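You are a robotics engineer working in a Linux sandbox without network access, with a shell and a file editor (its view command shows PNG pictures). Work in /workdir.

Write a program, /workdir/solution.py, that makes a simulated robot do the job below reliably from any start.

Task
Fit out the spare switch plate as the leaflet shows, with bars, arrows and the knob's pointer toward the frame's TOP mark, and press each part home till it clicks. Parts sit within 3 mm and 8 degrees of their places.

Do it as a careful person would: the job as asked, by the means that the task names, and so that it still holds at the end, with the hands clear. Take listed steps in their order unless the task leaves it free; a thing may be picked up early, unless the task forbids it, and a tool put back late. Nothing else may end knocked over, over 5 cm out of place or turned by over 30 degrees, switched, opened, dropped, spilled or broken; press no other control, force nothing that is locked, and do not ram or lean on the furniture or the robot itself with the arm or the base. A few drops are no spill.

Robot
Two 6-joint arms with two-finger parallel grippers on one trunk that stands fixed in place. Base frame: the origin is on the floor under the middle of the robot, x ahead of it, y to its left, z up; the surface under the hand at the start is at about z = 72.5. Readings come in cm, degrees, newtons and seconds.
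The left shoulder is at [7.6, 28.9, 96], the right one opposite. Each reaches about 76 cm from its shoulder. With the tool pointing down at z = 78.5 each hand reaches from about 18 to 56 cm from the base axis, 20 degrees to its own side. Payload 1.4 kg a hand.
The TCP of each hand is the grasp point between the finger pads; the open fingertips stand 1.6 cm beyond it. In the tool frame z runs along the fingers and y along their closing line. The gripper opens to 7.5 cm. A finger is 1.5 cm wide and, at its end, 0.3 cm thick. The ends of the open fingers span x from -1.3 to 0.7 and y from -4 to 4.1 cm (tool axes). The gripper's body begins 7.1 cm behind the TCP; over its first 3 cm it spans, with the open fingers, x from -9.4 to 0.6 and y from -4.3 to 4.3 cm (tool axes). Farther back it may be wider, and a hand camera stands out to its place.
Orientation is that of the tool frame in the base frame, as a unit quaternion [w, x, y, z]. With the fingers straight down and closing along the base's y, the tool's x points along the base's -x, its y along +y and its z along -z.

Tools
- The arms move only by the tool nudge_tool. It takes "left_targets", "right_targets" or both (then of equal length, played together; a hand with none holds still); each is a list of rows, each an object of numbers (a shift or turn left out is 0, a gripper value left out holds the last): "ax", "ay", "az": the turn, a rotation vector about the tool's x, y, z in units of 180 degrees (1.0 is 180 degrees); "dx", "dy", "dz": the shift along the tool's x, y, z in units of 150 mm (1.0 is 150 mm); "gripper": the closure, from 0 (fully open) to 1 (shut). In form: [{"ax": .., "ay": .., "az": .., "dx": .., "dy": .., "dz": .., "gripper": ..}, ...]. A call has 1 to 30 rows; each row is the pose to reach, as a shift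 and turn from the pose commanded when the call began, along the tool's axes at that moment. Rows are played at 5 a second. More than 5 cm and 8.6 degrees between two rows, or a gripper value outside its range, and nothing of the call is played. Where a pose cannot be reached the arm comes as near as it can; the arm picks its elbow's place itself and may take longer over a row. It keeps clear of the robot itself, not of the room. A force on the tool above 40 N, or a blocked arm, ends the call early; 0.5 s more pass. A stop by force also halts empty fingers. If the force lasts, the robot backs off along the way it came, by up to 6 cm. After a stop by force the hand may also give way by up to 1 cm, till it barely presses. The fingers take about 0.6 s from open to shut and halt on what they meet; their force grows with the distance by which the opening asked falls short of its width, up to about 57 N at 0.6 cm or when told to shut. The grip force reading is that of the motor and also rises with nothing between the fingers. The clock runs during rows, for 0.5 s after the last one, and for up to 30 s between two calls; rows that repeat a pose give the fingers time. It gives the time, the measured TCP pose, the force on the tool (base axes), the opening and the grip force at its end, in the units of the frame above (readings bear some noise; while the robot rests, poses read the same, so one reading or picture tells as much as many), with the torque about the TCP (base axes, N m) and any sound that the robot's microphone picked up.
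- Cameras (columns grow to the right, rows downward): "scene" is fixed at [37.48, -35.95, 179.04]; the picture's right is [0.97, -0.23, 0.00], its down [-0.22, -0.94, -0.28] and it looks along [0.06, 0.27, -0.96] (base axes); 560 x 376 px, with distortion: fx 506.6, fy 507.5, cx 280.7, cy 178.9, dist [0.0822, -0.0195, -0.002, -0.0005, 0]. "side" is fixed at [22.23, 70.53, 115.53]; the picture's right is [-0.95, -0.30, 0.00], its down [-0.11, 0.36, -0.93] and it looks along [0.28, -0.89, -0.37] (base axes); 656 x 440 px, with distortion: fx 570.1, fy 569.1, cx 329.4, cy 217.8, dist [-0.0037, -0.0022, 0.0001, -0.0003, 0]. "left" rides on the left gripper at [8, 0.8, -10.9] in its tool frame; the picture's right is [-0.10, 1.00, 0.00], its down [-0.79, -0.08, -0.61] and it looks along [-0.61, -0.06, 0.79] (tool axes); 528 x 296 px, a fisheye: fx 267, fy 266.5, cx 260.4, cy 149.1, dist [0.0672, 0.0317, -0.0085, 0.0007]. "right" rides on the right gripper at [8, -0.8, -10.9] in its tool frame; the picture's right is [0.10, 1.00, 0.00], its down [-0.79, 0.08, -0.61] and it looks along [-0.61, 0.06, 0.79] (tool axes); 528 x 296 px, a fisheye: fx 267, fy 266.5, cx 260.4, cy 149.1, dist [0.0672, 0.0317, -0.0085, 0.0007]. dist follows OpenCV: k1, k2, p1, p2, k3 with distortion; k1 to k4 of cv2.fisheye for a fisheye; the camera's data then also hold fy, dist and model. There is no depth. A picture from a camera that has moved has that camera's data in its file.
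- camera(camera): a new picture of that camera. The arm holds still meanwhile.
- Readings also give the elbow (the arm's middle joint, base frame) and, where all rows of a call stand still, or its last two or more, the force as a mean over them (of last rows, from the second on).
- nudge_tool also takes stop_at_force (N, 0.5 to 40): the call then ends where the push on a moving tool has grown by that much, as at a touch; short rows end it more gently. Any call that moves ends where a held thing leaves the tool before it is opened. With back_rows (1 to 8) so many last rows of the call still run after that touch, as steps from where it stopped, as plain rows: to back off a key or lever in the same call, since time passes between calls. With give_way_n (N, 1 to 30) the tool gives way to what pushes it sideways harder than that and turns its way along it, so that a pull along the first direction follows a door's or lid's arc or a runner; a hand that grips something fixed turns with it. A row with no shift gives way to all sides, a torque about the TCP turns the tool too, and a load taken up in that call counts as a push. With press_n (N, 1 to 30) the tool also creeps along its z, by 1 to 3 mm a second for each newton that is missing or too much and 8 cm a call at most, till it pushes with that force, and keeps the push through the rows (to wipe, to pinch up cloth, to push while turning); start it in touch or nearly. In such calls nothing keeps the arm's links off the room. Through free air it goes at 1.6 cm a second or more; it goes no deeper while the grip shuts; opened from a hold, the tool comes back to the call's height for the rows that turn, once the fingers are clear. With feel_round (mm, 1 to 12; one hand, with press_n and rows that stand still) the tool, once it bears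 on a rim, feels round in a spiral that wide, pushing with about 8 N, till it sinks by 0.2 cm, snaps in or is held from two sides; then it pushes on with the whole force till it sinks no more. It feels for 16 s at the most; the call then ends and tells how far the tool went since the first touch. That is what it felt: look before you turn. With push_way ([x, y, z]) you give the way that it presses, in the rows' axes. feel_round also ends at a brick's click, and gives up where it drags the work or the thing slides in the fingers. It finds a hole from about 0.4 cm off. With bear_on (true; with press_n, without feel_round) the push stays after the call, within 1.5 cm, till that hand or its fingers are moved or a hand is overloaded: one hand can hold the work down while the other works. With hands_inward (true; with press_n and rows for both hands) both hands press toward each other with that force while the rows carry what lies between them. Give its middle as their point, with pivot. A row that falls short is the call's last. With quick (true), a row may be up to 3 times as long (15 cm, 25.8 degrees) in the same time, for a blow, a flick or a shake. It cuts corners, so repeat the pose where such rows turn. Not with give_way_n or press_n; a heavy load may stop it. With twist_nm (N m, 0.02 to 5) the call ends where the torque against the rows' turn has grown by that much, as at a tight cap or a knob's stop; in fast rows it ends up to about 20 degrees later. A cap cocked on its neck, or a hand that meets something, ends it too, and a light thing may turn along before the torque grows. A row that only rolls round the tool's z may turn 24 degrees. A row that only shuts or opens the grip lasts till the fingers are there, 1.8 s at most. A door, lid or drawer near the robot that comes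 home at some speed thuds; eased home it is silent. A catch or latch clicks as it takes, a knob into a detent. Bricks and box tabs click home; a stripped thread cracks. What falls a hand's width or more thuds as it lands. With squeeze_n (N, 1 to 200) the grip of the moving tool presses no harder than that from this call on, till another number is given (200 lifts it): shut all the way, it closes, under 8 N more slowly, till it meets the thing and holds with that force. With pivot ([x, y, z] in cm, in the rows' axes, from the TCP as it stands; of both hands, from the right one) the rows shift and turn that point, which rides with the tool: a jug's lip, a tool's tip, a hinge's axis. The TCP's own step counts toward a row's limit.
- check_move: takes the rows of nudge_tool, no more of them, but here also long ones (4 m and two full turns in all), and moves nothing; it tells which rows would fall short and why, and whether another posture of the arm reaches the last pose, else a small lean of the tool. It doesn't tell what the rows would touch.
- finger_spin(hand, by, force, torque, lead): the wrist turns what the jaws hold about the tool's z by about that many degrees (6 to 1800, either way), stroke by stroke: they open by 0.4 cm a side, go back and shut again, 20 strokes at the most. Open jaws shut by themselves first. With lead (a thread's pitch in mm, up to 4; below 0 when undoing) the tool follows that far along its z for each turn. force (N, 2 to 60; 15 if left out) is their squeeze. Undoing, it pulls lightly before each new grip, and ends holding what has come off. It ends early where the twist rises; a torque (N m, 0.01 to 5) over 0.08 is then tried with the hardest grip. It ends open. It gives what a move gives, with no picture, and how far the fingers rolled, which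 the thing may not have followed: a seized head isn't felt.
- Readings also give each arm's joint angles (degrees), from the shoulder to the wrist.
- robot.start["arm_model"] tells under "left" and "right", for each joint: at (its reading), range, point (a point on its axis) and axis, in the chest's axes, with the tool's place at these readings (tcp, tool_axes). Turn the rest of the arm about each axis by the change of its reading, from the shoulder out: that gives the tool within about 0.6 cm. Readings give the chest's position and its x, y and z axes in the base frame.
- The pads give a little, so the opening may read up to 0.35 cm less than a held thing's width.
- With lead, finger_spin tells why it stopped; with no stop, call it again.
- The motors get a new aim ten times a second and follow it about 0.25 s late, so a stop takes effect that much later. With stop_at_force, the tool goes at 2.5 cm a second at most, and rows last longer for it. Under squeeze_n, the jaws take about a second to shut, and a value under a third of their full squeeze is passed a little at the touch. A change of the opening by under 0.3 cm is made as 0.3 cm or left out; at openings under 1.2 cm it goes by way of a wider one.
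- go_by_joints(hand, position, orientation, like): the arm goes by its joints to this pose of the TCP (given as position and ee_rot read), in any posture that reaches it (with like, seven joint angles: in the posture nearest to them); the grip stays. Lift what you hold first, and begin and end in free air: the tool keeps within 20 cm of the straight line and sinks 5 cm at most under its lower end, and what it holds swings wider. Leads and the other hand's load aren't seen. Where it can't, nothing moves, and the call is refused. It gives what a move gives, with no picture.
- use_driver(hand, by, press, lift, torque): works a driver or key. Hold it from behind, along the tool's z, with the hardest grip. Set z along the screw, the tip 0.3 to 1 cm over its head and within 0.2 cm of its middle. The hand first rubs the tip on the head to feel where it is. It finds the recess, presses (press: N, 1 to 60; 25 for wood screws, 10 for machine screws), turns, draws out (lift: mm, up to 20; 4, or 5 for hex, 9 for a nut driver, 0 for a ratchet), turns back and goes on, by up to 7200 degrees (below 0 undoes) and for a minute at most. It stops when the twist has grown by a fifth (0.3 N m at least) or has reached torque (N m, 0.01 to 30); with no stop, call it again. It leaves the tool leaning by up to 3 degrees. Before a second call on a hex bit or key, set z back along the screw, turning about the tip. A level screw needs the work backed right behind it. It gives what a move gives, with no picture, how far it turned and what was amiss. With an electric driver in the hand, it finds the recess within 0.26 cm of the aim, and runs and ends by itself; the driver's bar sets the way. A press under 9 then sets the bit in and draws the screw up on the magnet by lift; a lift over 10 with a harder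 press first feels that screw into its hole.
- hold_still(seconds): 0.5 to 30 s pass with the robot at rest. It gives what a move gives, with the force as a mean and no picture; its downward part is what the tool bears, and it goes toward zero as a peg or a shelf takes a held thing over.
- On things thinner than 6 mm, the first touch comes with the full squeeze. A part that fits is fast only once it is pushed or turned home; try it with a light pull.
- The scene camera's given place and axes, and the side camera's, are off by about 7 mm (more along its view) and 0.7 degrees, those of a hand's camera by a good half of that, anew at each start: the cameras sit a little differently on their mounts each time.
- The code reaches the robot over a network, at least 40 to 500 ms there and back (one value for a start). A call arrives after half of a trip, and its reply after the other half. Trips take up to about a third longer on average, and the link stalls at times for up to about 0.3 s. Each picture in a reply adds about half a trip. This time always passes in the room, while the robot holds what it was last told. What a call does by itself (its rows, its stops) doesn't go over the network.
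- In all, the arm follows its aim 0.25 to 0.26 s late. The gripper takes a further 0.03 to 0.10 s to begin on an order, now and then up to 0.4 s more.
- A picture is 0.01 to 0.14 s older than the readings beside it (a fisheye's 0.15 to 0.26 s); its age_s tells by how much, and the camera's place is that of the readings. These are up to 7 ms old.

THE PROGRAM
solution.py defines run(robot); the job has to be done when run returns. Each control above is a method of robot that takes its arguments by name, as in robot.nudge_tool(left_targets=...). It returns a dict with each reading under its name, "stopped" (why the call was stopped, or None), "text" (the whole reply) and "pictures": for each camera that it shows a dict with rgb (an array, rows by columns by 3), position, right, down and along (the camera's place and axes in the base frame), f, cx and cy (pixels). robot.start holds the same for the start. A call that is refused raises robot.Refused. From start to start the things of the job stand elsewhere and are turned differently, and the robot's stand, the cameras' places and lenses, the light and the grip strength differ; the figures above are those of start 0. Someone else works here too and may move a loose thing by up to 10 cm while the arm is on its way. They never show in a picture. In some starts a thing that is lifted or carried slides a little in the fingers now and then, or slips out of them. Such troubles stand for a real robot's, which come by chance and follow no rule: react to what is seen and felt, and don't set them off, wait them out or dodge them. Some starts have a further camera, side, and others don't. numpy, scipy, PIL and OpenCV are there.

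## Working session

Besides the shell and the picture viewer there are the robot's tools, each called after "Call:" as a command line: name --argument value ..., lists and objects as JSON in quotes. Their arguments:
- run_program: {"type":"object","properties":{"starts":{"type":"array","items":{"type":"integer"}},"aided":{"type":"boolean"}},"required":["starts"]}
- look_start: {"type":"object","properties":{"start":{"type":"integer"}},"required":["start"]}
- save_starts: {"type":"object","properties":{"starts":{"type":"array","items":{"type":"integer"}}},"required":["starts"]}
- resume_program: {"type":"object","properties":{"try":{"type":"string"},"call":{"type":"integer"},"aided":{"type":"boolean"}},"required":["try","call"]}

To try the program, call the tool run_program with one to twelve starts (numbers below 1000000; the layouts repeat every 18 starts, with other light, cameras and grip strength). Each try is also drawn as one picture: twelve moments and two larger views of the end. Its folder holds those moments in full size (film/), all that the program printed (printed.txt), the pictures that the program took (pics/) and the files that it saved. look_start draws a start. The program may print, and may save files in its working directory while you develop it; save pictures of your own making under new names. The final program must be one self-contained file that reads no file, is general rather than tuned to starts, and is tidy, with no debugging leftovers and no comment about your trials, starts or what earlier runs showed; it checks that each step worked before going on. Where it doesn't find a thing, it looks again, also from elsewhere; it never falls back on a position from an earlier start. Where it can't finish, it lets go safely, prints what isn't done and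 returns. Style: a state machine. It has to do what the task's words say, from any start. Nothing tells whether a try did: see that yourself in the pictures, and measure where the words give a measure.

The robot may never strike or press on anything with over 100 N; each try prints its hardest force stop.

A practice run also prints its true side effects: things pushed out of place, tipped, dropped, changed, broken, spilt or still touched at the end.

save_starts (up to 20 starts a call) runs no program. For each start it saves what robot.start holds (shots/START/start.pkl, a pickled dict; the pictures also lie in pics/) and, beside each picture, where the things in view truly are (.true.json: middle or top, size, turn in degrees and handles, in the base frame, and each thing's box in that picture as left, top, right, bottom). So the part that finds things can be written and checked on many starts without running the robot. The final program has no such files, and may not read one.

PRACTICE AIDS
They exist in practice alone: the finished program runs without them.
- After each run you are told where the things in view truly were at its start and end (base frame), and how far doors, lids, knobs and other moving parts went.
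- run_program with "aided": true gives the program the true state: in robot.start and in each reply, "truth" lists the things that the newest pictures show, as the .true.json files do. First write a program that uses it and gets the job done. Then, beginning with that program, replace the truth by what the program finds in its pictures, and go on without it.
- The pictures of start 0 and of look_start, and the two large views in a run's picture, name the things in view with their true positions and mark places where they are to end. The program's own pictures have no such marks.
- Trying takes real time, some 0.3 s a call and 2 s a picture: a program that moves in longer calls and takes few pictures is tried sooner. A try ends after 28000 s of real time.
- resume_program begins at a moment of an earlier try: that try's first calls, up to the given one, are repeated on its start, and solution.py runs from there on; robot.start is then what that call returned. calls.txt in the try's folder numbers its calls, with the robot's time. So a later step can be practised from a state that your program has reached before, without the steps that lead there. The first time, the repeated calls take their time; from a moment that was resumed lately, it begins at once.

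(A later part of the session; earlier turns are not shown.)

```bash
cd /workdir; cat src/p1.py src/p1b.py
```

```text
"""Fits out the spare switch plate, part by part, in the order of the leaflet.

Every part is a known solid. The scene camera finds it, a hand camera measures it by its edges,
a planner chooses the grips (with set-downs where it has to be stood up, turned or handed over),
and it is steered into its place by sight and pressed till it clicks.
Lengths are in cm, poses are 4 x 4 matrices. A part's own y points to TOP and its z out of its face.
"""
import collections
import functools
import itertools

import cv2
import numpy as np
from scipy.optimize import linear_sum_assignment
from scipy.spatial import ConvexHull
from scipy.spatial.transform import Rotation

TABLE = 72.5
UP = np.array([0.0, 0.0, 1.0])

# Colours as logarithms, relative to the table's: the range of brightness and how softly it ends,
# the range of warmth, and greenness as a line in warmth.
MATERIALS = {
    'table': (-1.0, 0.3, 0.3, -0.04, 0.04, 0.0, 0.0),
    'mat': (-1.2, 0.0, 0.3, 0.1, 0.4, 0.27, 0.0),
    'wood': (-1.4, 0.2, 0.3, 0.58, 1.05, 0.0, 0.05),
    'black': (-3.0, -0.35, 0.5, 0.17, 0.4, -0.02, 0.0),
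    'hole': (-3.0, -0.8, 0.3, 0.2, 0.7, 0.08, -0.35),
    'grey': (-0.3, 0.8, 0.9, 0.17, 0.4, 0.0, 0.0),
    'white': (0.0, 0.8, 0.45, 0.22, 0.43, 0.0, 0.0),
    'blue': (-1.6, 0.0, 0.3, -1.2, -0.25, -0.08, 0.0),
    'red': (-1.6, 0.2, 0.3, 0.65, 1.9, 0.03, -0.38),
    'yellow': (-1.2, 0.3, 0.3, 0.95, 2.5, -0.1, 0.3),
}


# ---------------------------------------------------------------- poses

def pose(R=np.eye(3), p=(0, 0, 0)):
    T = np.tile(np.eye(4), np.broadcast_shapes(np.shape(R)[:-2], np.shape(p)[:-1]) + (1, 1))
    T[..., :3, :3], T[..., :3, 3] = R, p
    return T


def shift(x=0.0, y=0.0, z=0.0):
    return pose(p=(x, y, z))


def inv(T):
    out = np.zeros_like(T)
    out[..., :3, :3] = np.swapaxes(T[..., :3, :3], -1, -2)
    out[..., :3, 3:] = -out[..., :3, :3] @ T[..., :3, 3:]
    out[..., 3, 3] = 1
    return out


def xf(T, points):
    return np.asarray(points) @ np.swapaxes(T[..., :3, :3], -1, -2) + T[(..., *[None] * (np.ndim(points) - 1), slice(3), 3)]


def unit(v):
    return v / np.maximum(np.linalg.norm(v, axis=-1, keepdims=True), 1e-12)


def rot(vector):
    return Rotation.from_rotvec(vector).as_matrix()


def rotvec(R):
    return Rotation.from_matrix(R).as_rotvec()


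def turn(axis, degrees):
    """Pose that turns about x, y or z; an array of angles gives an array of poses."""
    a = np.radians(degrees)
    i, j = {'x': (1, 2), 'y': (2, 0), 'z': (0, 1)}[axis]
    T = np.tile(np.eye(4), np.shape(a) + (1, 1))
    T[..., i, i] = T[..., j, j] = np.cos(a)
    T[..., j, i] = np.sin(a)
    T[..., i, j] = -np.sin(a)
    return T


def twist(x):
    """Pose of a shift and a rotation vector."""
    return pose(rot(x[..., 3:]), x[..., :3])


def between(A, B):
    """Shift and rotation vector that lead from A to B, in A's axes."""
    D = inv(A) @ B
    return np.r_[D[:3, 3], rotvec(D[:3, :3])]


def apart(A, B):
    """Distance and angle (degrees) between two poses."""
    d = between(A, B)
    return np.linalg.norm(d[:3]), np.degrees(np.linalg.norm(d[3:]))


def align(a, b):
    """Smallest rotation that takes the direction a to b."""
    axis = np.cross(a, b)
    if np.linalg.norm(axis) < 1e-9:
        return np.eye(3) if np.dot(a, b) > 0 else rot(np.pi * unit(np.cross(a, [1, 0.01, 0])))
    return rot(unit(axis) * np.arctan2(np.linalg.norm(axis), np.dot(a, b)))


def about(point, R):
    """Pose that turns by R about a point."""
    return pose(R, point - R @ point)


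def sigmas(*values):
    """Information matrix of three lengths and three angles (degrees)."""
    return np.diag(np.r_[values[:3], np.radians(values[3:])] ** -2.0)


# ---------------------------------------------------------------- shapes

def prism(outline, z0, z1):
    return np.array([[x, y, z] for x, y in outline for z in (z0, z1)], float)


def box(width, length, z0, z1, x=0.0, y=0.0):
    return prism([(x + a * width / 2, y + b * length / 2) for a in (-1, 1) for b in (-1, 1)], z0, z1)


def disc(radius, z0, z1, x=0.0, y=0.0, sides=16):
    a = np.arange(sides) * 2 * np.pi / sides
    radius *= 2 / (1 + np.cos(np.pi / sides))
    return prism(np.c_[x + radius * np.cos(a), y + radius * np.sin(a)], z0, z1)


def arrow(width, y0, y1, z, x=0.0):
    return prism([(x - width / 2, y0), (x + width / 2, y0), (x, y1)], z, z + 0.003)


def ring(outer, inner, z0, z1):
    (L, W), (l, w) = outer, inner
    return ([box(L, (W - w) / 2, z0, z1, y=s * (W + w) / 4) for s in (1, -1)]
            + [box((L - l) / 2, w, z0, z1, x=s * (L + l) / 4) for s in (1, -1)])


class Shape:
    """Convex solids, each with its material, and points along their edges and on their faces."""

    def __init__(self, solids, marks=(), spacing=0.15, turns=(0,), usual=(0, 0, -1)):
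        """turns: angles about z after which the outline is the same. usual: the side on which it mostly lies."""
        self.plain, self.turns, self.usual = len(solids), turns, usual
        self.solids = solids = list(solids) + list(marks)
        self.twins = turn('z', (0,) if marks else turns)
        self.materials = np.array([list(MATERIALS).index(material) for _, material in solids])
        self.corners = np.vstack([corners for corners, _ in solids])
        self.low, self.high = self.corners.min(0), self.corners.max(0)
        self.centre = (self.low + self.high) / 2
        self.radius = np.linalg.norm(self.corners - self.centre, axis=1).max()
        planes, first, edges, facets = [], [], [], []
        for k, (corners, _) in enumerate(solids):
            hull = ConvexHull(corners)
            normals = hull.equations[:, :3]
            first.append(len(planes))
            planes += list(hull.equations[np.unique(hull.equations.round(4) + 0.0, axis=0, return_index=True)[1]])
            facets += [np.r_[corners[facet].ravel(), normal, k] for facet, normal in zip(hull.simplices, normals)]
            for i, c in itertools.product(range(len(normals)), range(3)):
                j = hull.neighbors[i, c]
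                a, b = corners[np.delete(hull.simplices[i], c)]
                length = np.linalg.norm(b - a)
                if j > i and normals[i] @ normals[j] < 0.9999 and length > 0.06:
                    n = max(1, round(length / spacing))
                    edges += [np.r_[a + (b - a) * (t + 0.5) / n, (b - a) / length, normals[i], normals[j], k]
                              for t in range(n)]
        self.planes, self.first, edges = np.array(planes), np.array(first), np.array(edges)
        self.edge, self.along, self.normals = edges[:, :3], edges[:, 3:6], edges[:, 6:12].reshape(-1, 2, 3)
        self.owner = edges[:, 12].astype(int)
        self.scatter(np.array(facets))

    def scatter(self, facets, count=500):
        """Spreads spots over the bare faces, more densely over the marks."""
        a, b, c = facets[:, :3], facets[:, 3:6], facets[:, 6:9]
        area = np.linalg.norm(np.cross(b - a, c - a), axis=1) * np.where(facets[:, 12] < self.plain, 1, 6)
        n = np.arange(count) + 0.5
        k = np.searchsorted(np.cumsum(area), n / count * area.sum())
        u, v = np.sqrt(n * 0.754878 % 1)[:, None], (n * 0.569840 % 1)[:, None]
        spots = a[k] + u * (b - a)[k] + u * v * (c - b)[k]
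        bare = self.depth(spots + 0.002 * facets[k, 9:12]) > 0
        self.spots, self.spot_normals = spots[bare], facets[k[bare], 9:12]
        self.spot_materials = self.materials[facets[k[bare], 12].astype(int)]

    def depth(self, points):
        """About how far each point lies outside the shape."""
        return np.maximum.reduceat(points @ self.planes[:, :3].T + self.planes[:, 3], self.first, axis=1).min(1)

    def cast(self, origin, rays):
        """Distance, solid and face normal that each ray meets first."""
        slope = rays @ self.planes[:, :3].T
        t = -(self.planes[:, :3] @ origin + self.planes[:, 3]) / np.where(np.abs(slope) < 1e-9, 1e-9, slope)
        entries = np.where(slope <= -1e-9, t, -1e9)
        enter = np.maximum.reduceat(entries, self.first, axis=1)
        leave = np.minimum.reduceat(np.where(slope > -1e-9, t, 1e9), self.first, axis=1)
        enter = np.where((enter < leave) & (enter > 0), enter, 1e9)
        depth = enter.min(1)
        return depth, enter.argmin(1), self.planes[np.abs(entries - depth[:, None]).argmin(1), :3]

    def rests(self):
        """The poses in which the shape can lie on the plane z = 0, the usual one first."""
        planes = ConvexHull(self.corners).equations
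        heights = -(planes[:, :3] @ self.centre + planes[:, 3])
        feet = self.centre + planes[:, :3] * heights[:, None]
        stable = (feet @ planes[:, :3].T + planes[:, 3]).max(1) < 1e-6
        downs, poses = [], []
        for plane in sorted(planes[stable], key=lambda plane: -plane[:3] @ self.usual):
            if all(plane[:3] @ down < 0.8 for down in downs):
                R = align(plane[:3], -UP)
                downs += list(self.twins[:, :3, :3] @ plane[:3])
                poses.append(pose(R, np.r_[-(R @ self.centre)[:2], -plane[3]]))
        return np.array(poses)


# ---------------------------------------------------------------- the things of the job

BAY = 2.25
FRAME_TOP = 3.95
BODY = 2.4
FACE = 3.17
BOSS = 3.57
SEAT = FRAME_TOP - BODY
HALVES, QUARTERS = (0, 180), (0, 90, 180, 270)
HOLES = [(0.0, 1.15, 0.33), (-0.94, -1.0, 0.25), (0.94, -1.0, 0.25)]


def module(bays, body, face):
    return [(box(bays * BAY - 0.48, 3.76, 0, BODY), body), (box(bays * BAY - 0.09, 4.47, BODY, FACE), face)]


def switch(colour):
    return Shape(module(1, 'grey', colour) + [(box(1.22, 3.52, FACE, BOSS), colour)], turns=HALVES, usual=(1, 0, 0))


def rocker(colour):
    return Shape([(box(2.1, 4.4, 0, 0.75), 'black')], [(box(1.74, 1.03, 0.75, 0.753, y=1.38), colour)], turns=HALVES)


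def raised(solids, z):
    return [(corners + z * UP, material) for corners, material in solids]


COVER = [(rail, 'black') for rail in ring((24.5, 8.9), (18.26, 4.66), 0, 0.6)]
REST = [(box(13.2, 9.2, 0, 0.38), 'wood')] + [(box(1.2, 9.15, 0.38, 2.8, x=x), 'wood') for x in (-6, 6)]
BOARD = [(box(15, 6.4, 0, 0.9), 'wood')] + [(box(1.05, 3.3, 0.9, 2.1, x=x), 'wood') for x in (-5.2, 0, 5.2)]
SHAPES = {
    'frame': Shape([(wall, 'grey') for wall in ring((20.4, 7.95), (17.68, 3.9), 0, FRAME_TOP)]
                   + [(box(0.32, 3.9, 0, FRAME_TOP, x=k * BAY), 'grey') for k in (-2, -1, 1, 2, 3)]
                   + [(box(17.68, 3.9, 0, 0.4), 'grey')], [(arrow(1.37, 2.7, 3.66, FRAME_TOP, x=-1.49), 'red')], 0.25, HALVES),
    'rest': Shape(REST, [], 0.3, HALVES),
    'full rest': Shape(REST + raised(COVER, 2.8), [], 0.3, HALVES),
    'board': Shape(BOARD, [], 0.3, HALVES),
    'full board': Shape(BOARD + [(box(2.1, 4.4, 1.68, 2.43, x=x), 'black') for x in (-5.2, 0, 5.2)], [], 0.3, HALVES),
    'cover': Shape(COVER, [], 0.25, HALVES),
    'socket': Shape(module(2, 'grey', 'black'), [(disc(r, FACE, FACE + 0.003, x, y, 12), 'hole') for x, y, r in HOLES],
                    turns=QUARTERS),
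    'regulator': Shape(module(2, 'grey', 'black'), [(disc(0.3, FACE, 4.05, sides=12), 'grey'),
                                                    (arrow(0.72, 2.04, 1.38, FACE), 'white')], turns=QUARTERS),
    'blank': Shape(module(1, 'black', 'black'), turns=HALVES, usual=(1, 0, 0)),
    'knob': Shape([(disc(1.18, 0, 1.48, sides=32), 'black')], [(box(0.3, 1.08, 1.48, 1.483, y=0.6), 'white')]),
    'guard': Shape([(disc(2.0, 0.65, 0.92, sides=40), 'white'), (box(2.1, 0.52, 0.92, 2.0), 'white')]
                   + [(disc(r - 0.03, 0, 0.65, x, y, 8), 'white') for x, y, r in HOLES], [(arrow(0.78, 0.88, 1.72, 0.92), 'red')]),
    **{colour + ' switch': switch(colour) for colour in ('blue', 'yellow', 'red')},
    **{colour + ' rocker': rocker(colour) for colour in ('blue', 'yellow', 'red')},
}

# The leaflet's order. Each part has the thing that it sits on, its place there, how far it goes in,
# and how far above its place the fingers may let go of it.
Step = collections.namedtuple('Step', 'base place depth short')
LEAFLET = {
    'socket': Step('frame', (-3 * BAY, 0, SEAT), BODY, 0.9),
    'regulator': Step('frame', (0, 0, SEAT), BODY, 0.9),
    'blue switch': Step('frame', (-1.5 * BAY, 0, SEAT), BODY, 0.9),
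    'yellow switch': Step('frame', (1.5 * BAY, 0, SEAT), BODY, 0.9),
    'red switch': Step('frame', (2.5 * BAY, 0, SEAT), BODY, 0.9),
    'blank': Step('frame', (3.5 * BAY, 0, SEAT), BODY, 0.9),
    'cover': Step('frame', (0, 0, FRAME_TOP), FACE - BODY, 0.6),
    'blue rocker': Step('blue switch', (0, 0, FACE), BOSS - FACE, 0.1),
    'yellow rocker': Step('yellow switch', (0, 0, FACE), BOSS - FACE, 0.1),
    'red rocker': Step('red switch', (0, 0, FACE), BOSS - FACE, 0.1),
    'guard': Step('socket', (0, 0, FACE - 0.65), 0.65, 0.1),
    'knob': Step('regulator', (0, 0, FACE), 0.88, 0.1),
}
```

```bash
cd /workdir; cat src/p2.py src/p3.py
```

```text
# ---------------------------------------------------------------- pictures and edges

class View:
    """A picture with its lens. T is the camera's pose, prior what is known of it; hidden marks what the robot covers."""

    def __init__(self, picture):
        self.image = np.asarray(picture['rgb'], np.float32)
        self.size = np.array(self.image.shape[1::-1])
        self.focal = np.array([picture['f'], picture.get('fy', picture['f'])])
        self.middle = np.array([picture['cx'], picture['cy']])
        self.dist = np.array(picture.get('dist', np.zeros(5)), float)
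        self.fisheye = picture.get('model') == 'fisheye'
        axes = np.array([picture['right'], picture['down'], picture['along']], float).T
        self.T = pose(Rotation.from_matrix(axes).as_matrix(), picture['position'])
        self.hidden = np.zeros(self.image.shape[:2], np.uint8)
        self.tones = self.odds = self.prior = None

    def project(self, X):
        """Pixels of points given in the camera's axes."""
        k = self.dist
        if self.fisheye:
            r = np.hypot(X[..., 0], X[..., 1]) + 1e-9
            a = np.minimum(np.arctan2(r, X[..., 2]), 1.5)
            b = a * a
            scale = a * (1 + b * (k[0] + b * (k[1] + b * (k[2] + b * k[3])))) / r
            return X[..., :2] * scale[..., None] * self.focal + self.middle
        x, y = np.moveaxis(np.clip(X[..., :2] / np.maximum(X[..., 2:], 1e-3), -1.3, 1.3), -1, 0)
        b = x * x + y * y
        gain = 1 + b * (k[0] + b * (k[1] + b * k[4]))
        bent = [x * gain + 2 * k[2] * x * y + k[3] * (b + 2 * x * x), y * gain + k[2] * (b + 2 * y * y) + 2 * k[3] * x * y]
        return np.stack(bent, -1) * self.focal + self.middle

    def pixels(self, points):
        return self.project(xf(inv(self.T), points))

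    def rays(self, pixels):
        K = np.array([[self.focal[0], 0, self.middle[0]], [0, self.focal[1], self.middle[1]], [0, 0, 1]])
        undistort = cv2.fisheye.undistortPoints if self.fisheye else cv2.undistortPoints
        flat = undistort(np.asarray(pixels, float).reshape(-1, 1, 2), K, self.dist)[:, 0]
        return unit(np.c_[flat, np.ones(len(flat))])

    def on_plane(self, pixels, z):
        rays = self.rays(pixels) @ self.T[:3, :3].T
        return self.T[:3, 3] + rays * ((z - self.T[2, 3]) / np.minimum(rays[:, 2], -0.02))[:, None]

    def shows(self, pixels, border=4):
        inside = ((pixels > border) & (pixels < self.size - 1 - border)).all(-1)
        u, v = np.moveaxis(np.clip(pixels, 0, self.size - 1).round().astype(int), -1, 0)
        return inside & (self.hidden[v, u] == 0)

    def colours(self, pixels):
        grid = np.atleast_3d(pixels).reshape(len(pixels), -1, 2).astype(np.float32)
        return cv2.remap(self.image, grid[..., 0], grid[..., 1], cv2.INTER_CUBIC, borderMode=cv2.BORDER_REPLICATE)

    def table_colour(self):
        """The colour of the bluest large surface in the work area."""
        pixels = self.pixels(np.mgrid[25:70:60j, -30:30:60j, TABLE:TABLE:1j].reshape(3, -1).T)
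        colours = np.maximum(self.colours(pixels[self.shows(pixels)])[:, 0], 0)
        warmth = np.log((colours[:, 0] + 8) / (colours[:, 2] + 8))
        return np.median(colours[np.abs(warmth - np.percentile(warmth, 15)) < 0.08], axis=0)

    def sort_colours(self, table):
        """Gives each pixel its odds, from -1 to 1, of showing each material."""
        self.tones = np.log((cv2.GaussianBlur(self.image, (0, 0), 0.6) + 8) / (table + 8)).astype(np.float32)
        r, g, b = np.moveaxis(self.tones, -1, 0)
        light, warmth, green = (r + g + b) / 3, r - b, g - (r + b) / 2
        grain = 0.04 + 0.04 * np.clip(-light, 0, 2)
        misses = [((light - np.clip(light, dark, bright)) / soft) ** 2 + ((warmth - np.clip(warmth, cold, warm)) / grain) ** 2
                  + ((green - base - slope * warmth) / (grain + 0.03 * np.abs(warmth))) ** 2
                  for dark, bright, soft, cold, warm, base, slope in MATERIALS.values()]
        self.odds = (2 * np.exp(-0.5 * np.array(misses)) - 1) * (self.hidden == 0)
        self.odds[:, [0, -1]] = self.odds[:, :, [0, -1]] = 0

    def outline(self, shape, T, grow):
        """Mask of the pixels that a shape covers, grown by some pixels."""
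        mask = np.zeros_like(self.hidden)
        X = xf(inv(self.T) @ T, shape.edge)
        for k in range(len(shape.solids)):
            pixels = self.project(X[(shape.owner == k) & (X[:, 2] > 0.5)])
            if len(pixels) > 2:
                cv2.fillConvexPoly(mask, cv2.convexHull(pixels.round().astype(np.int32)), 1)
        return cv2.dilate(mask, np.ones((2 * grow + 1,) * 2, np.uint8))

    def slopes(self, pixels, normals, reach):
        """Offsets along the normals, and how steeply the colour changes there."""
        offsets = np.arange(-reach - 2.5, reach + 2.51, 0.5)
        across = normals[:, ::-1] * [1, -1]
        profile = np.mean([self.colours((pixels + t * across)[:, None] + offsets[:, None] * normals[:, None])
                           for t in (-1.5, -0.5, 0.5, 1.5)], axis=0)
        x = np.arange(-4, 5) * 0.5
        kernel = x * np.exp(-x * x / 1.28)
        slope = cv2.filter2D(profile, -1, (kernel / (kernel @ x))[None].astype(np.float32))
        return offsets[4:-4], np.linalg.norm(slope[:, 4:-4], axis=2)

    def ridges(self):
        """For eight directions, how clearly each pixel lies on an edge that faces that way."""
        smooth = cv2.GaussianBlur(self.image, (0, 0), 0.9)
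        du, dv = [cv2.Sobel(smooth, -1, *order, scale=0.125) for order in ((1, 0), (0, 1))]
        steep = np.array([np.linalg.norm(np.cos(a) * du + np.sin(a) * dv, axis=2) for a in np.arange(8) * np.pi / 8])
        clear = np.maximum(steep - 2 * np.roll(steep, 4, axis=0) - 1, 0) / (cv2.dilate(steep.max(0), np.ones((3, 3))) + 4)
        return np.array([cv2.GaussianBlur(layer, (0, 0), 1.0) for layer in clear]) * (self.hidden == 0)

    def edges(self, pixels, normals, reach):
        """Offset and strength of the likeliest edge along each normal."""
        offsets, steep = self.slopes(pixels, normals, reach)
        peak = (steep[:, 1:-1] >= steep[:, :-2]) & (steep[:, 1:-1] > steep[:, 2:])
        j = (peak * np.sqrt(steep[:, 1:-1]) * np.exp(-0.75 * (offsets[1:-1] / reach) ** 2)).argmax(1) + 1
        rows = np.arange(len(pixels))
        a, b, c = steep[rows, j - 1], steep[rows, j], steep[rows, j + 1]
        found = peak[rows, j - 1]
        return offsets[j] + found * 0.25 * (a - c) / np.minimum(a - 2 * b + c, -1e-6), found * b


class Body:
    """A shape at a pose T. With a prior (information on a twist in the given axes) a fit may move it."""

    def __init__(self, shape, T, prior=None, axes=np.eye(3), held=False, measured=True):
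        self.shape, self.T, self.prior, self.held, self.measured = shape, T, prior, held, measured
        self.start, self.pivot = T, pose(axes, xf(T, shape.centre))
        self.match, self.points, self.information = 0.0, 0, np.zeros((6, 6))


def first_hits(scene, rays):
    """Distance, body, material and face normal that each ray meets in a list of (shape, pose in the camera)."""
    depth, body, solid = np.full(len(rays), 1e9), np.full(len(rays), -1), np.zeros(len(rays), int)
    material, normal = np.zeros(len(rays), int), np.zeros((len(rays), 3))
    for i, (shape, T) in enumerate(scene):
        centre = xf(T, shape.centre)
        near = np.flatnonzero(centre @ centre - np.maximum(rays @ centre, 0) ** 2 < shape.radius ** 2)
        if len(near):
            t, k, n = shape.cast(inv(T)[:3, 3], rays[near] @ T[:3, :3])
            first = t < depth[near] - 1e-4
            near, k = near[first], k[first]
            depth[near], body[near], solid[near] = t[first], i, k
            material[near], normal[near] = shape.materials[k], n[first] @ T[:3, :3].T
    return depth, body, solid, material, normal


def visible_edges(view, scene, i, room=2.0):
    """Edge points of scene[i] that the picture shows clear of other edges, and the normals there."""
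    shape, T = scene[i]
    facing = ((inv(T)[:3, 3] - shape.edge)[:, None] * shape.normals).sum(2) > 0
    index = np.flatnonzero(facing.any(1))
    X = xf(T, shape.edge[index])
    distance = np.linalg.norm(X, axis=1)
    pixels = view.project(X)
    along = view.project(X + 0.01 * shape.along[index] @ T[:3, :3].T) - pixels
    keep = view.shows(pixels) & (X[:, 2] > 1) & (np.linalg.norm(along, axis=1) > 0.002 * view.focal[0] / distance)
    index, distance, pixels, normals = index[keep], distance[keep], pixels[keep], unit(along[keep])[:, ::-1] * [-1, 1]
    if not len(index) or not shape.solids:
        return index, normals
    offsets = np.array([-room, -0.15, 0.15, room])
    hits = first_hits(scene, view.rays((pixels + offsets[:, None, None] * normals).reshape(-1, 2)))
    depth, body, solid, material, normal = [hit.reshape((4, len(index)) + hit.shape[1:]) for hit in hits]
    pixel = distance / view.focal[0]

    def differ(a, b, parallel):
        step = np.abs(depth[a] - depth[b]) > 0.3 + 5 * pixel * abs(offsets[a] - offsets[b])
        bent = (normal[a] * normal[b]).sum(1) < parallel
        return (material[a] != material[b]) | (body[a] != body[b]) | ((body[a] >= 0) & (bent | step))

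    own = (body == i) & (solid == shape.owner[index]) & (np.abs(depth - distance) < 0.1 + pixel)
    keep = (own[1] | own[2]) & differ(1, 2, 0.85) & (depth[1:3].min(0) > distance - 0.25 - pixel)
    keep &= ~differ(0, 1, 0.5) & ~differ(2, 3, 0.5)
    return index[keep], normals[keep]


def edge_rows(view, X, normals):
    """How far the edges at the points X (camera axes) move along their normals with a twist of these points."""
    here = view.project(X)
    g = np.stack([((view.project(X + 0.001 * e) - here) * normals).sum(1) for e in np.eye(3)], 1) / 0.001
    return np.c_[g, np.cross(X, g)]


def adjoint(T):
    """Takes a twist about T's origin, in T's axes, to the axes in which T is given."""
    R, p = T[:3, :3], T[:3, 3]
    return np.block([[R, np.cross(p, R.T).T], [np.zeros((3, 3)), R]])


def fit(view, bodies, camera_prior=None, reaches=(5, 3, 2, 1.5), guess=None):
    """Moves the camera and the free bodies till their edges lie on the picture's. Held bodies ride with the camera.

    Each body is left with the share of its edges that were found. Returns what the picture tells of the camera's pose.
    """
    free = [body for body in bodies if body.prior is not None]
    start = view.T
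    prior = np.zeros((6 + 6 * len(free),) * 2)
    for k, information in enumerate([1e10 * np.eye(6) if camera_prior is None else camera_prior] + [b.prior for b in free]):
        prior[6 * k:6 * k + 6, 6 * k:6 * k + 6] = information
    x = np.zeros(len(prior))
    if guess is not None:
        view.T, x[:6] = guess, between(start, guess)
    for k, body in enumerate(free, 1):
        x[6 * k:6 * k + 6] = between(body.pivot, body.T @ inv(body.start) @ body.pivot)

    def to_camera(body):
        return inv(start if body.held else view.T)

    for reach in reaches:
        scene = [(body.shape, to_camera(body) @ body.T) for body in bodies]
        found = []
        for i, body in enumerate(bodies):
            body.match, body.points = 0.0, 0
            index, normals = visible_edges(view, scene, i) if body.measured else ([], [])
            if len(index) > 3:
                pixels = view.project(xf(scene[i][1], body.shape.edge[index]))
                offset, strength = view.edges(pixels, normals, reach)
                weight = np.clip((strength - 2.5) / 10, 0, 1) ** 2
                found.append((body, body.shape.edge[index], pixels + offset[:, None] * normals, normals, weight))
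        for scale in (0.7 * reach, 0.4 * reach, 0.3 * reach):
            H, b = np.zeros_like(prior), np.zeros(len(x))
            for body, points, targets, normals, weight in found:
                X = xf(to_camera(body) @ body.T, points)
                error = ((targets - view.project(X)) * normals).sum(1)
                rows, J = edge_rows(view, X, normals), np.zeros((len(X), len(x)))
                if not body.held:
                    J[:, :6] = -rows
                w = weight / (1 + (error / scale) ** 2) ** 2 / 0.6 ** 2
                if body.prior is not None:
                    k = 6 + 6 * free.index(body)
                    J[:, k:k + 6] = rows @ adjoint(to_camera(body) @ body.pivot @ pose(p=x[k:k + 3]))
                    body.information = J[:, k:k + 6].T @ (w[:, None] * J[:, k:k + 6])
                H, b = H + J.T @ (w[:, None] * J), b + J.T @ (w * error)
                body.match, body.points = np.mean((np.abs(error) < 0.8) & (weight > 0.01)), len(X)
            x += np.linalg.solve(H + prior, b - prior @ x)
            view.T = start @ twist(x[:6])
            for k, body in enumerate(free, 1):
                body.T = body.pivot @ twist(x[6 * k:6 * k + 6]) @ inv(body.pivot) @ body.start
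    for body in bodies:
        if body.held:
            body.T = view.T @ inv(start) @ body.T
    return H[:6, :6] - H[:6, 6:] @ np.linalg.solve((H + prior)[6:, 6:], H[6:, :6])


# ---------------------------------------------------------------- the robot's build

SHOULDERS = {'left': np.array([6.0, 30.0, 96.0]), 'right': np.array([6.0, -30.0, 96.0])}
LIMITS = np.array([[-120, 120], [-88, 118], [24, 175], [-88, 88], [-88, 88], [-118, 118]])
WRIST = np.array([4.4, 0.0, 16.63])
UPPER_ARM, FOREARM = 26.4, np.hypot(24.5, 6.0)


def links(hand, q):
    """Poses of the upper arm, forearm, wrist, hand and tool at the joint angles q (degrees)."""
    a = np.moveaxis(np.asarray(q, float), -1, 0)
    upper = pose(p=SHOULDERS[hand]) @ turn('z', a[0]) @ shift(2.0) @ turn('y', a[1])
    fore = upper @ shift(z=UPPER_ARM) @ turn('y', a[2] - 90)
    wrist = fore @ shift(24.5, 0.0, 6.0) @ turn('y', a[3])
    palm = wrist @ shift(7.4) @ turn('z', a[4]) @ turn('x', a[5]) @ turn('y', 90)
    return upper, fore, wrist, palm, palm @ pose(p=WRIST)


def forward(hand, q):
    return links(hand, q)[-1]


def joints(hand, T):
    """Joint angles for tool poses. Out of reach, the elbow lies beyond its limit."""
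    R = T[..., :3, :3]
    x, y, z = np.moveaxis(T[..., :3, 3] - R @ WRIST - SHOULDERS[hand], -1, 0)
    swing = np.degrees(np.arctan2(y, x))
    M = turn('z', -swing)[..., :3, :3] @ R
    pitch = np.arctan2(-M[..., 2, 2], M[..., 0, 2])
    yaw = np.degrees(np.arcsin(np.clip(M[..., 1, 2], -1, 1)))
    N = (turn('z', -yaw) @ turn('y', -np.degrees(pitch)))[..., :3, :3] @ M
    roll = np.degrees(np.arctan2(N[..., 2, 1], N[..., 1, 1]))
    u, v = np.hypot(x, y) - 2.0 - 7.4 * np.cos(pitch), z + 7.4 * np.sin(pitch)
    d = np.clip(np.hypot(u, v), 2, UPPER_ARM + FOREARM - 1e-6)
    lift = 90 - np.degrees(np.arctan2(v, u) + np.arccos((UPPER_ARM ** 2 + d * d - FOREARM ** 2) / (2 * UPPER_ARM * d)))
    elbow = 180 + np.degrees(np.arctan2(6, 24.5) - np.arccos((UPPER_ARM ** 2 + FOREARM ** 2 - d * d) / (2 * UPPER_ARM * FOREARM)))
    return np.stack([swing, lift, elbow, np.degrees(pitch) - lift - elbow + 90, yaw, roll], -1)


def leeway(q):
    """Degrees left to the nearest joint limit."""
    return np.minimum(q - LIMITS[:, 0], LIMITS[:, 1] - q).min(-1)


def slab(*levels):
    """Convex solid through rectangles (z, x from, x to, y from, y to)."""
    return np.array([[x, y, z] for z, x0, x1, y0, y1 in levels for x in (x0, x1) for y in (y0, y1)]), 'black'


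TIP = 1.62
FINGER = Shape([slab((TIP, -0.55, 0.65, 0, 0.3), (-1.1, -2.95, 0.65, 0, 0.8)),
                slab((-1.1, -2.95, 0.65, 0, 0.8), (-3.5, -5.1, 0.65, 0, 1.8)),
                slab((-3.5, -5.1, 0.65, 0, 1.8), (-4.8, -9.4, 0.65, 0, 2.4), (-5.6, -9.4, 0.65, 0, 2.4))], spacing=0.3)
HAND = Shape([slab((-5.6, -9.4, 0.6, -4.3, 4.3), (-10.1, -9.4, 0.6, -4.3, 4.3)),
              slab((-10.1, -7.6, -1.2, -3.2, 3.2), (-21, -7.6, -1.2, -3.2, 3.2)),
              slab((-11.4, -1.2, 8, -1.5, 1.5), (-12.8, -1.2, 8, -1.5, 1.5)),
              slab((-10.3, 7.2, 10.8, -2.6, 2.6), (-14.0, 7.2, 10.8, -2.6, 2.6))], spacing=1.0)
LINKS = [Shape([slab((-5, -5, 5, -5, 5), (31, -5, 5, -5, 5))], spacing=5),
         Shape([slab((-4, -4, 29, -4.5, 4.5), (10, -4, 29, -4.5, 4.5))], spacing=5),
         Shape([slab((-4, -4, 12, -4.5, 4.5), (9, -4, 12, -4.5, 4.5))], spacing=5)]
MOUNTS = {hand: pose(Rotation.from_matrix(np.array([[-0.098 * s, 0.995, 0], [-0.787, -0.077 * s, -0.612],
                                                    [-0.609, -0.06 * s, 0.791]]).T).as_matrix(), (8.0, 0.78 * s, -10.9))
          for hand, s in (('left', 1), ('right', -1))}


def fingers(T, opening):
    return [(FINGER, T @ np.diag([1.0, s, 1, 1]) @ shift(y=opening / 2)) for s in (1, -1)]


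def gripper(T, opening):
    return fingers(T, opening) + [(HAND, T)]


class FingerOutline:
    """The lines of the two fingers that a hand camera sees against the table."""
    solids, centre, radius = [], np.zeros(3), 0
    CORNERS = np.array([[-5.04, 0.185, -3.5], [-0.54, -0.04, 1.39], [0.81, 0.04, 1.42], [0.61, 0.19, 1.78],
                        [0.52, 0.78, -1.13], [0.46, 2.36, -4.77], [0.58, 2.37, -5.21], [0.78, 2.2, -5.38]])
    STRETCHES = [(0.3, 0.97, 24), (0.15, 0.85, 6), (0.5, 0.5, 1), (0.1, 0.9, 14), (0.06, 0.94, 20), (0.25, 0.75, 4), (0.1, 0.6, 5)]

    def __init__(self, opening):
        corners = self.CORNERS + (0, opening / 2, 0)
        rows = np.array([[(a + (b - a) * t) * (1, s, 1), unit(b - a) * (1, s, 1)] for s in (1, -1)
                         for a, b, stretch in zip(corners, corners[1:], self.STRETCHES) for t in np.linspace(*stretch)])
        self.edge, self.along = rows[:, 0], rows[:, 1]
        self.normals = np.tile([UP, -UP], (len(rows), 1, 1))
```

```bash
cd /workdir; cat src/p4.py src/p5.py
```

```text
# ---------------------------------------------------------------- finding things in a picture

WORK_AREA = (22.0, 79.0, -58.0, 54.0)
ON_TABLE = sigmas(0.6, 0.6, 0.003, 0.02, 0.02, 8)
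SUPPORTS = {'frame': FRAME_TOP, 'rest': 2.8, 'board': 1.68}
GROUNDS = [list(MATERIALS).index(material) for material in ('table', 'mat', 'wood')]
RANDOM = np.random.default_rng(0)


def score(view, shape, poses, odds):
    """Sum of the odds over the pixels that the shape covers, for each of many poses."""
    C = (inv(view.T) @ poses).astype(np.float32)
    X = xf(C, shape.spots.astype(np.float32))
    facing = np.maximum(inv(C)[:, :3, 3] @ shape.spot_normals.T - (shape.spots * shape.spot_normals).sum(1), 0)
    u, v = np.moveaxis(np.clip(view.project(X) + 0.5, 0, view.size - 1).astype(int), -1, 0)
    return (odds[shape.spot_materials, v, u] * facing * np.einsum('knc,knc->kn', X, X) ** -1.5).sum(1)


def jog(poses, pivot, information, size, count):
    """So many copies of the poses, each moved by a random twist about a pivot."""
    twists = RANDOM.normal(size=(count, 6)) @ np.linalg.cholesky(np.linalg.inv(information)).T
    return pivot @ twist(size * twists) @ inv(pivot) @ poses[np.arange(count) % len(poses)]


def climb(rate, poses, pivot, information, kept=6):
    """The best rated of the poses, bettered by ever smaller random twists."""
    for size in (1, 0.7, 0.5, 0.3, 0.2, 0):
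        rates = np.concatenate([rate(part) for part in np.array_split(poses, len(poses) // 500 + 1)])
        best = poses[np.argsort(-rates)[:kept]]
        poses = np.concatenate([best, jog(best, pivot, information, size, 30 * kept)])
    return best[0]


def seek(view, others, body, pivot, information):
    """The pose, among those that the information leaves likely, in which a body's edges best meet the picture's."""
    index, normals = visible_edges(view, [(b.shape, inv(view.T) @ b.T) for b in [body] + others], 0, 1.0)
    if len(index) < 10:
        return body.T
    some = slice(None, None, len(index) // 200 + 1)
    points, facing = body.shape.edge[index[some]], (np.arctan2(*normals[some].T[::-1]) * 8 / np.pi).round().astype(int) % 8

    def rate(poses):
        u, v = np.moveaxis(np.clip(view.project(xf(inv(view.T) @ poses, points)) + 0.5, 0, view.size - 1).astype(int), -1, 0)
        return view.ridges[facing, v, u].mean(1)

    return climb(rate, np.concatenate([body.T[None], jog(body.T[None], pivot, information, 1.3, 4000)]), pivot, 16 * information, 24)


def judge(view, bodies, body):
    """How well the picture's colours bear a body out, and how well its marks stand out; both up to 1."""
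    shape, scene = body.shape, [(b.shape, inv(view.T) @ b.T) for b in bodies]
    corners = view.pixels(xf(body.T, shape.edge))
    step = max(1, int(np.sqrt(np.ptp(corners, axis=0).prod()) / 60))
    low, high = np.clip([corners.min(0) - 4 * step, corners.max(0) + 5 * step], 0, view.size).astype(int)
    if (high - low).min() < 4:
        return -1.0, 0.0
    v, u = np.mgrid[low[1]:high[1]:step, low[0]:high[0]:step]
    _, owner, solid, material, _ = first_hits(scene, view.rays(np.c_[u.ravel(), v.ravel()]))
    owner, solid, material = [hit.reshape(u.shape) for hit in (owner, solid, material)]
    shown, odds, tones = view.hidden[v, u] == 0, view.odds[:, v, u], view.tones[v, u]
    own = shown & (owner == bodies.index(body))
    if own.sum() < 20:
        return -1.0, 0.0

    def around(mask, width):
        return (cv2.dilate(mask.astype(np.uint8), np.ones((2 * width + 1,) * 2, np.uint8)) > 0) & ~mask

    plain, halo = own & (solid < shape.plain), shown & (owner < 0) & around(own, 3) & ~around(own, 1)
    areas = [(m, plain & (material == m)) for m in np.unique(material[plain])]
    cores = [odds[m][area & ~around(~area, 1)] for m, area in areas]
    agreement = sum(core.sum() / (len(core) + 1) ** 0.5 for core in cores) / (1 + sum(len(core) ** 0.5 for core in cores))
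    spill = sum(np.maximum(odds[m][halo & around(area, 3)], 0).sum() for m, area in areas) / (halo.sum() + 10)
    contrasts = []
    for k in range(shape.plain, len(shape.solids)):
        mark = own & (solid == k)
        host = plain & around(mark, 3)
        if mark.any() and host.any():
            contrast = (tones[mark].mean(0) - np.median(tones[host], axis=0)) @ MARK_TONES[shape.solids[k][1]]
            contrasts.append(np.clip(contrast, -0.5, 1) * mark.sum() / (mark.sum() + 1))
    return agreement - spill, np.mean(contrasts) if contrasts else 0.5


MARK_TONES = {'hole': (-0.5, -1.5, -1.5), 'grey': (0.6, 0.6, 0.6), 'white': (0.5, 0.5, 0.5),
              'red': (2, -2, 0), 'yellow': (1, 1, -2), 'blue': (-2, 0, 2)}


def merit(view, bodies, body):
    """One figure for a fitted body: about 1 for the right thing in the right pose."""
    agreement, marks = judge(view, bodies, body)
    return 0.4 * agreement + 0.6 * body.match ** 2 + 0.2 * marks - 0.1


def blobs(view, odds, name, area, count):
    """Places on the table where the thing's telling material gathers."""
    shape = SHAPES[name]
    solid = shape.solids[1 if name.endswith(('switch', 'rocker', 'socket', 'regulator')) else 0]
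    size = 0.3 * np.sqrt(np.ptp(solid[0], axis=0)[:2].prod()) if shape.radius < 5 else 2.5
    grid = np.moveaxis(np.mgrid[area[0] - 3:area[1] + 3:0.25, area[2] - 3:area[3] + 3:0.25], 0, -1)
    height = np.full(grid.shape[:2] + (1,), TABLE + min(shape.high[2], 2.5))
    pixels = view.pixels(np.concatenate([grid, height], -1)).astype(np.float32)
    flat, bare = [cv2.remap(np.maximum(odds[materials].max(0), 0), pixels, None, cv2.INTER_LINEAR)
                  for materials in ([list(MATERIALS).index(solid[1])], GROUNDS)]
    blob = cv2.GaussianBlur(flat, (0, 0), 4 * size) - 0.9 * cv2.GaussianBlur(flat, (0, 0), 9 * size)
    blob *= np.minimum(1, 0.05 + 4 * cv2.GaussianBlur(bare, (0, 0), 4 * size + 5))
    peak = (blob == cv2.dilate(blob, np.ones((9, 9)))) & (blob > 0.02)
    peak[:12], peak[-12:], peak[:, :12], peak[:, -12:] = False, False, False, False
    return grid[peak][np.argsort(-blob[peak])[:count]]


def ground(points, things):
    """Height of what a thing lies on at each of these points."""
    z = np.full(len(points), TABLE)
    for name, height in SUPPORTS.items():
        if name in things:
            local = xf(inv(things[name]), np.c_[points[:, :2], z])
            z[(np.abs(local[:, :2]) < SHAPES[name].high[:2]).all(1)] = TABLE + height
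    return z


def backdrop(view, things, name):
    """The other things as bodies, and the colour odds without what these account for."""
    others = [Body(SHAPES[other], T, measured=False) for other, T in things.items() if other != name]
    odds = view.odds.copy()
    for other in others:
        covered = view.outline(other.shape, other.T, 1) > 0
        for m in set(other.shape.materials) - set(GROUNDS):
            odds[m][covered] = np.minimum(odds[m][covered], 0)
    return others, odds


def best_turn(view, others, shape, T, prior, **options):
    """Fits a shape, and tries the turns that leave its outline alike. Gives the best merit and pose."""
    body, expected = Body(shape, T, prior, **options), view.T
    slack = None if view.prior is None or body.held else view.prior / 4
    fit(view, others + [body], slack, (4, 2.5, 1.5))
    if len(shape.turns) > len(shape.twins):
        turned = [Body(shape, body.T @ turn('z', angle), prior, **options) for angle in shape.turns]
        body = max(turned, key=lambda option: sum(judge(view, others + [option], option)))
        fit(view, others + [body], slack, (2, 1.5))
    value, view.T = merit(view, others + [body], body), expected
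    return value, body.T


def identify(view, name, place, things, others, odds, any_side):
    """Merit and pose of a thing, if it were what lies at this place."""
    shape, found = SHAPES[name], []
    step = 0.7 if shape.radius < 5 else 1.5
    points = place + step * np.array([p for p in itertools.product(range(-2, 3), repeat=2) if np.hypot(*p) < 2.3])
    points = np.c_[points, ground(points, things)]
    for k, rest in enumerate(shape.rests if any_side and shape.radius < 5 else shape.rests[:1]):
        poses = pose(p=points)[:, None] @ turn('z', np.arange(0, 360, 20 if shape.radius < 5 else 8)) @ rest
        T = climb(lambda options: score(view, shape, options, odds), poses.reshape(-1, 4, 4), shift(*place, TABLE),
                  sigmas(step / 2, step / 2, 1e-4, 1e-3, 1e-3, 30 / shape.radius))
        value, T = best_turn(view, others, shape, T, ON_TABLE)
        found.append((value - 0.03 * (k > 0), T))
    return max(found, key=lambda option: option[0])


def locate(view, names, things, area=WORK_AREA, any_side=False):
    """Searches a picture for those of the named things that are not known yet, the large ones first."""
    for group in SEARCH_ORDER:
        wanted = [name for name in group if name.replace('full ', '') in set(names) - set(things)]
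        if not wanted:
            continue
        others, odds = backdrop(view, things, None)
        places, options = [], {}
        for name in wanted:
            for place in blobs(view, odds, name, area, len(wanted) + 2):
                near = [k for k, other in enumerate(places) if np.linalg.norm(other - place) < 2.2] + [len(places)]
                places.append(place)
                options.setdefault((name, near[0]), identify(view, name, place, things, others, odds, any_side))
        gains = np.array([[max(options.get((name, k), (0,))[0] - FOUND, 0) for k in range(len(places))] for name in wanted])
        for i, k in zip(*linear_sum_assignment(-gains)):
            if gains[i, k] > 0:
                things[wanted[i].replace('full ', '')] = options[wanted[i], k][1]
                LOG.append((wanted[i], gains[i, k] + FOUND))
                if wanted[i] == 'full rest':
                    things['cover'] = things['rest'] @ shift(z=SUPPORTS['rest'])


SEARCH_ORDER = [('full rest',), ('frame',), ('rest',), ('cover',), ('full board',), ('board',), ('guard',),
                ('blue switch', 'blue rocker'), ('yellow switch', 'yellow rocker'), ('red switch', 'red rocker'),
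                ('socket', 'regulator', 'blank', 'knob')]
FOUND = 0.5
LOG = []


# ---------------------------------------------------------------- the arms

class Rig:
    """Kalman filter on the errors of the robot, in a world that is tied to the frame.

    The robot's stand has a shift and a turn. Each arm has joint offsets, a shift of its shoulder, a twist of its
    camera, and further joint offsets that hold only near one posture.
    """
    JOINTS, SHOULDER, MOUNT, LOCAL = np.arange(6), np.arange(6, 9), np.arange(9, 15), np.arange(15, 21)
    LOCAL_SPREAD = np.array([0.1, 0.15, 0.2, 0.25, 0.3, 0.3])
    FIRST = {'left': 3, 'right': 24}

    def __init__(self):
        arm = np.r_[0.7, 1.2, 1.5, 2.5, 2.0, 2.5, 0.7, 0.5, 0.35, 0.25, 0.25, 0.45, [0.008] * 3, self.LOCAL_SPREAD]
        self.x, self.P = np.zeros(45), np.diag(np.r_[1.8, 1.8, 0.5, arm, arm] ** 2)
        self.postures = {}

    def errors(self, hand, x=None):
        """Pose of the arm's base, offsets of its joints, and the camera's pose on the tool."""
        x = self.x if x is None else x
        own = x[self.FIRST[hand]:]
        base = shift(x[0], x[1]) @ turn('z', x[2]) @ pose(p=own[self.SHOULDER])
        return base, own[self.JOINTS] + own[self.LOCAL], MOUNTS[hand] @ twist(own[self.MOUNT])

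    def tool(self, hand, q, x=None):
        base, offsets, _ = self.errors(hand, x)
        return base @ forward(hand, q + offsets)

    def camera(self, hand, q, x=None):
        return self.tool(hand, q, x) @ self.errors(hand, x)[2]

    def joints(self, hand, T):
        """The joint angles to ask for, to bring the tool truly to these poses."""
        base, offsets, _ = self.errors(hand)
        return joints(hand, inv(base) @ T) - offsets

    def move_on(self, hand, q):
        """Forgets as much of the local offsets as the posture has changed."""
        kept = 0.9 * np.exp(-np.linalg.norm(q - self.postures.get(hand, q)) / 30)
        self.postures[hand], local = q, self.FIRST[hand] + self.LOCAL
        self.x[local] *= kept
        self.P[local] *= kept
        self.P[:, local] *= kept
        self.P[local, local] += (1 - kept ** 2) * self.LOCAL_SPREAD ** 2

    def expect(self, model):
        """The pose that a model of the errors gives, its Jacobian and its information."""
        T = model(self.x)
        J = np.array([between(T, model(self.x + step)) for step in 1e-4 * np.eye(len(self.x))]).T / 1e-4
        return T, J, np.linalg.inv(J @ self.P @ J.T + 1e-10 * np.eye(6))

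    def learn(self, model, T, information):
        """Takes in a pose that was fitted under the model's own prior, and what the picture told of it."""
        _, J, prior = self.expect(model)
        gain = self.P @ J.T @ prior
        for _ in range(3):
            self.x = self.x + gain @ between(model(self.x), T)
        information = information @ np.linalg.inv(np.eye(6) + np.linalg.inv(sigmas(*[0.04] * 3, *[0.12] * 3)) @ information)
        self.P = self.P - gain @ (np.linalg.inv(prior) - np.linalg.inv(prior + information)) @ gain.T


class Trouble(Exception):
    """A step did not work."""


def paced(hand, path, length, angle):
    """As few of a dense path's postures as keep each row within a length and an angle."""
    poses = forward(hand, path)
    steps = inv(poses[:-1]) @ poses[1:]
    costs = np.maximum(np.linalg.norm(steps[:, :3, 3], axis=1) / length,
                       np.degrees(np.linalg.norm(rotvec(steps[:, :3, :3]), axis=1)) / angle)
    spent = np.r_[0, np.cumsum(costs + 1e-9)]
    marks = np.linspace(0, spent[-1], int(spent[-1]) + 2)[1:]
    return np.stack([np.interp(marks, spent, joint) for joint in path.T], 1)


class Arm:
    """One arm. Poses that it takes and gives are true ones, as far as the rig knows."""
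    SHAKE = np.outer(np.repeat([0.6, -0.48, 0.36, -0.26, 0.17, -0.09, 0], 2), [0.7, 1, -1, 1, 1, 1])

    def __init__(self, robot, rig, hand):
        self.robot, self.rig, self.hand = robot, rig, hand
        self.note(robot.start)
        self.aim = self.q

    def note(self, reply):
        w, x, y, z = reply[self.hand + '_ee_rot']
        self.q = joints(self.hand, pose(Rotation.from_quat([x, y, z, w]).as_matrix(), reply[self.hand + '_position']))
        self.opening, self.reply = reply[self.hand + '_gripper_width'], reply

    @property
    def tool(self):
        return self.rig.tool(self.hand, self.q)

    @property
    def aimed(self):
        return self.rig.tool(self.hand, self.aim)

    def play(self, path, opening=None, **options):
        """Plays postures as rows. Tells whether all were played; if not, the aim is where the arm has got to."""
        for first in range(0, len(path), 30):
            part = np.clip(path[first:first + 30], LIMITS[:, 0] + 1, LIMITS[:, 1] - 1)
            start = forward(self.hand, self.aim)
            rows = [dict(zip(('dx', 'dy', 'dz', 'ax', 'ay', 'az'), (between(start, T) / np.repeat([15, np.pi], 3)).tolist()))
                    for T in forward(self.hand, part)]
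            if opening is not None:
                rows = [dict(row, gripper=float(np.clip(1 - opening / 7.5, 0, 1))) for row in rows]
            self.note(self.robot.nudge_tool(**{self.hand + '_targets': rows}, **options))
            self.aim = part[-1]
            distance, angle = apart(self.aimed, self.tool)
            if self.reply['stopped'] or distance > 2.5 or angle > 5:
                self.aim = self.q
                return False
        return True

    def straight(self, A, B):
        """Dense postures along the straight way between two poses."""
        d = between(A, B)
        return self.rig.joints(self.hand, A @ twist(np.linspace(0, 1, 25)[:, None] * d))

    def line(self, T, step=2.0, **options):
        return self.play(paced(self.hand, self.straight(self.aimed, T), step, 5), **options)

    def settle(self, T, tolerance=0.1):
        """Goes the short way to a pose. A fading shake frees the joints from their friction there."""
        for _ in range(3):
            path = paced(self.hand, self.straight(self.aimed, T), 2.0, 5)
            self.play(np.vstack([path, path[-1] + self.SHAKE]))
            self.aim = self.q
            if apart(self.tool, T)[0] < tolerance:
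                break

    def grip(self, opening, **options):
        self.play([self.aim] * 4, opening, **options)
```

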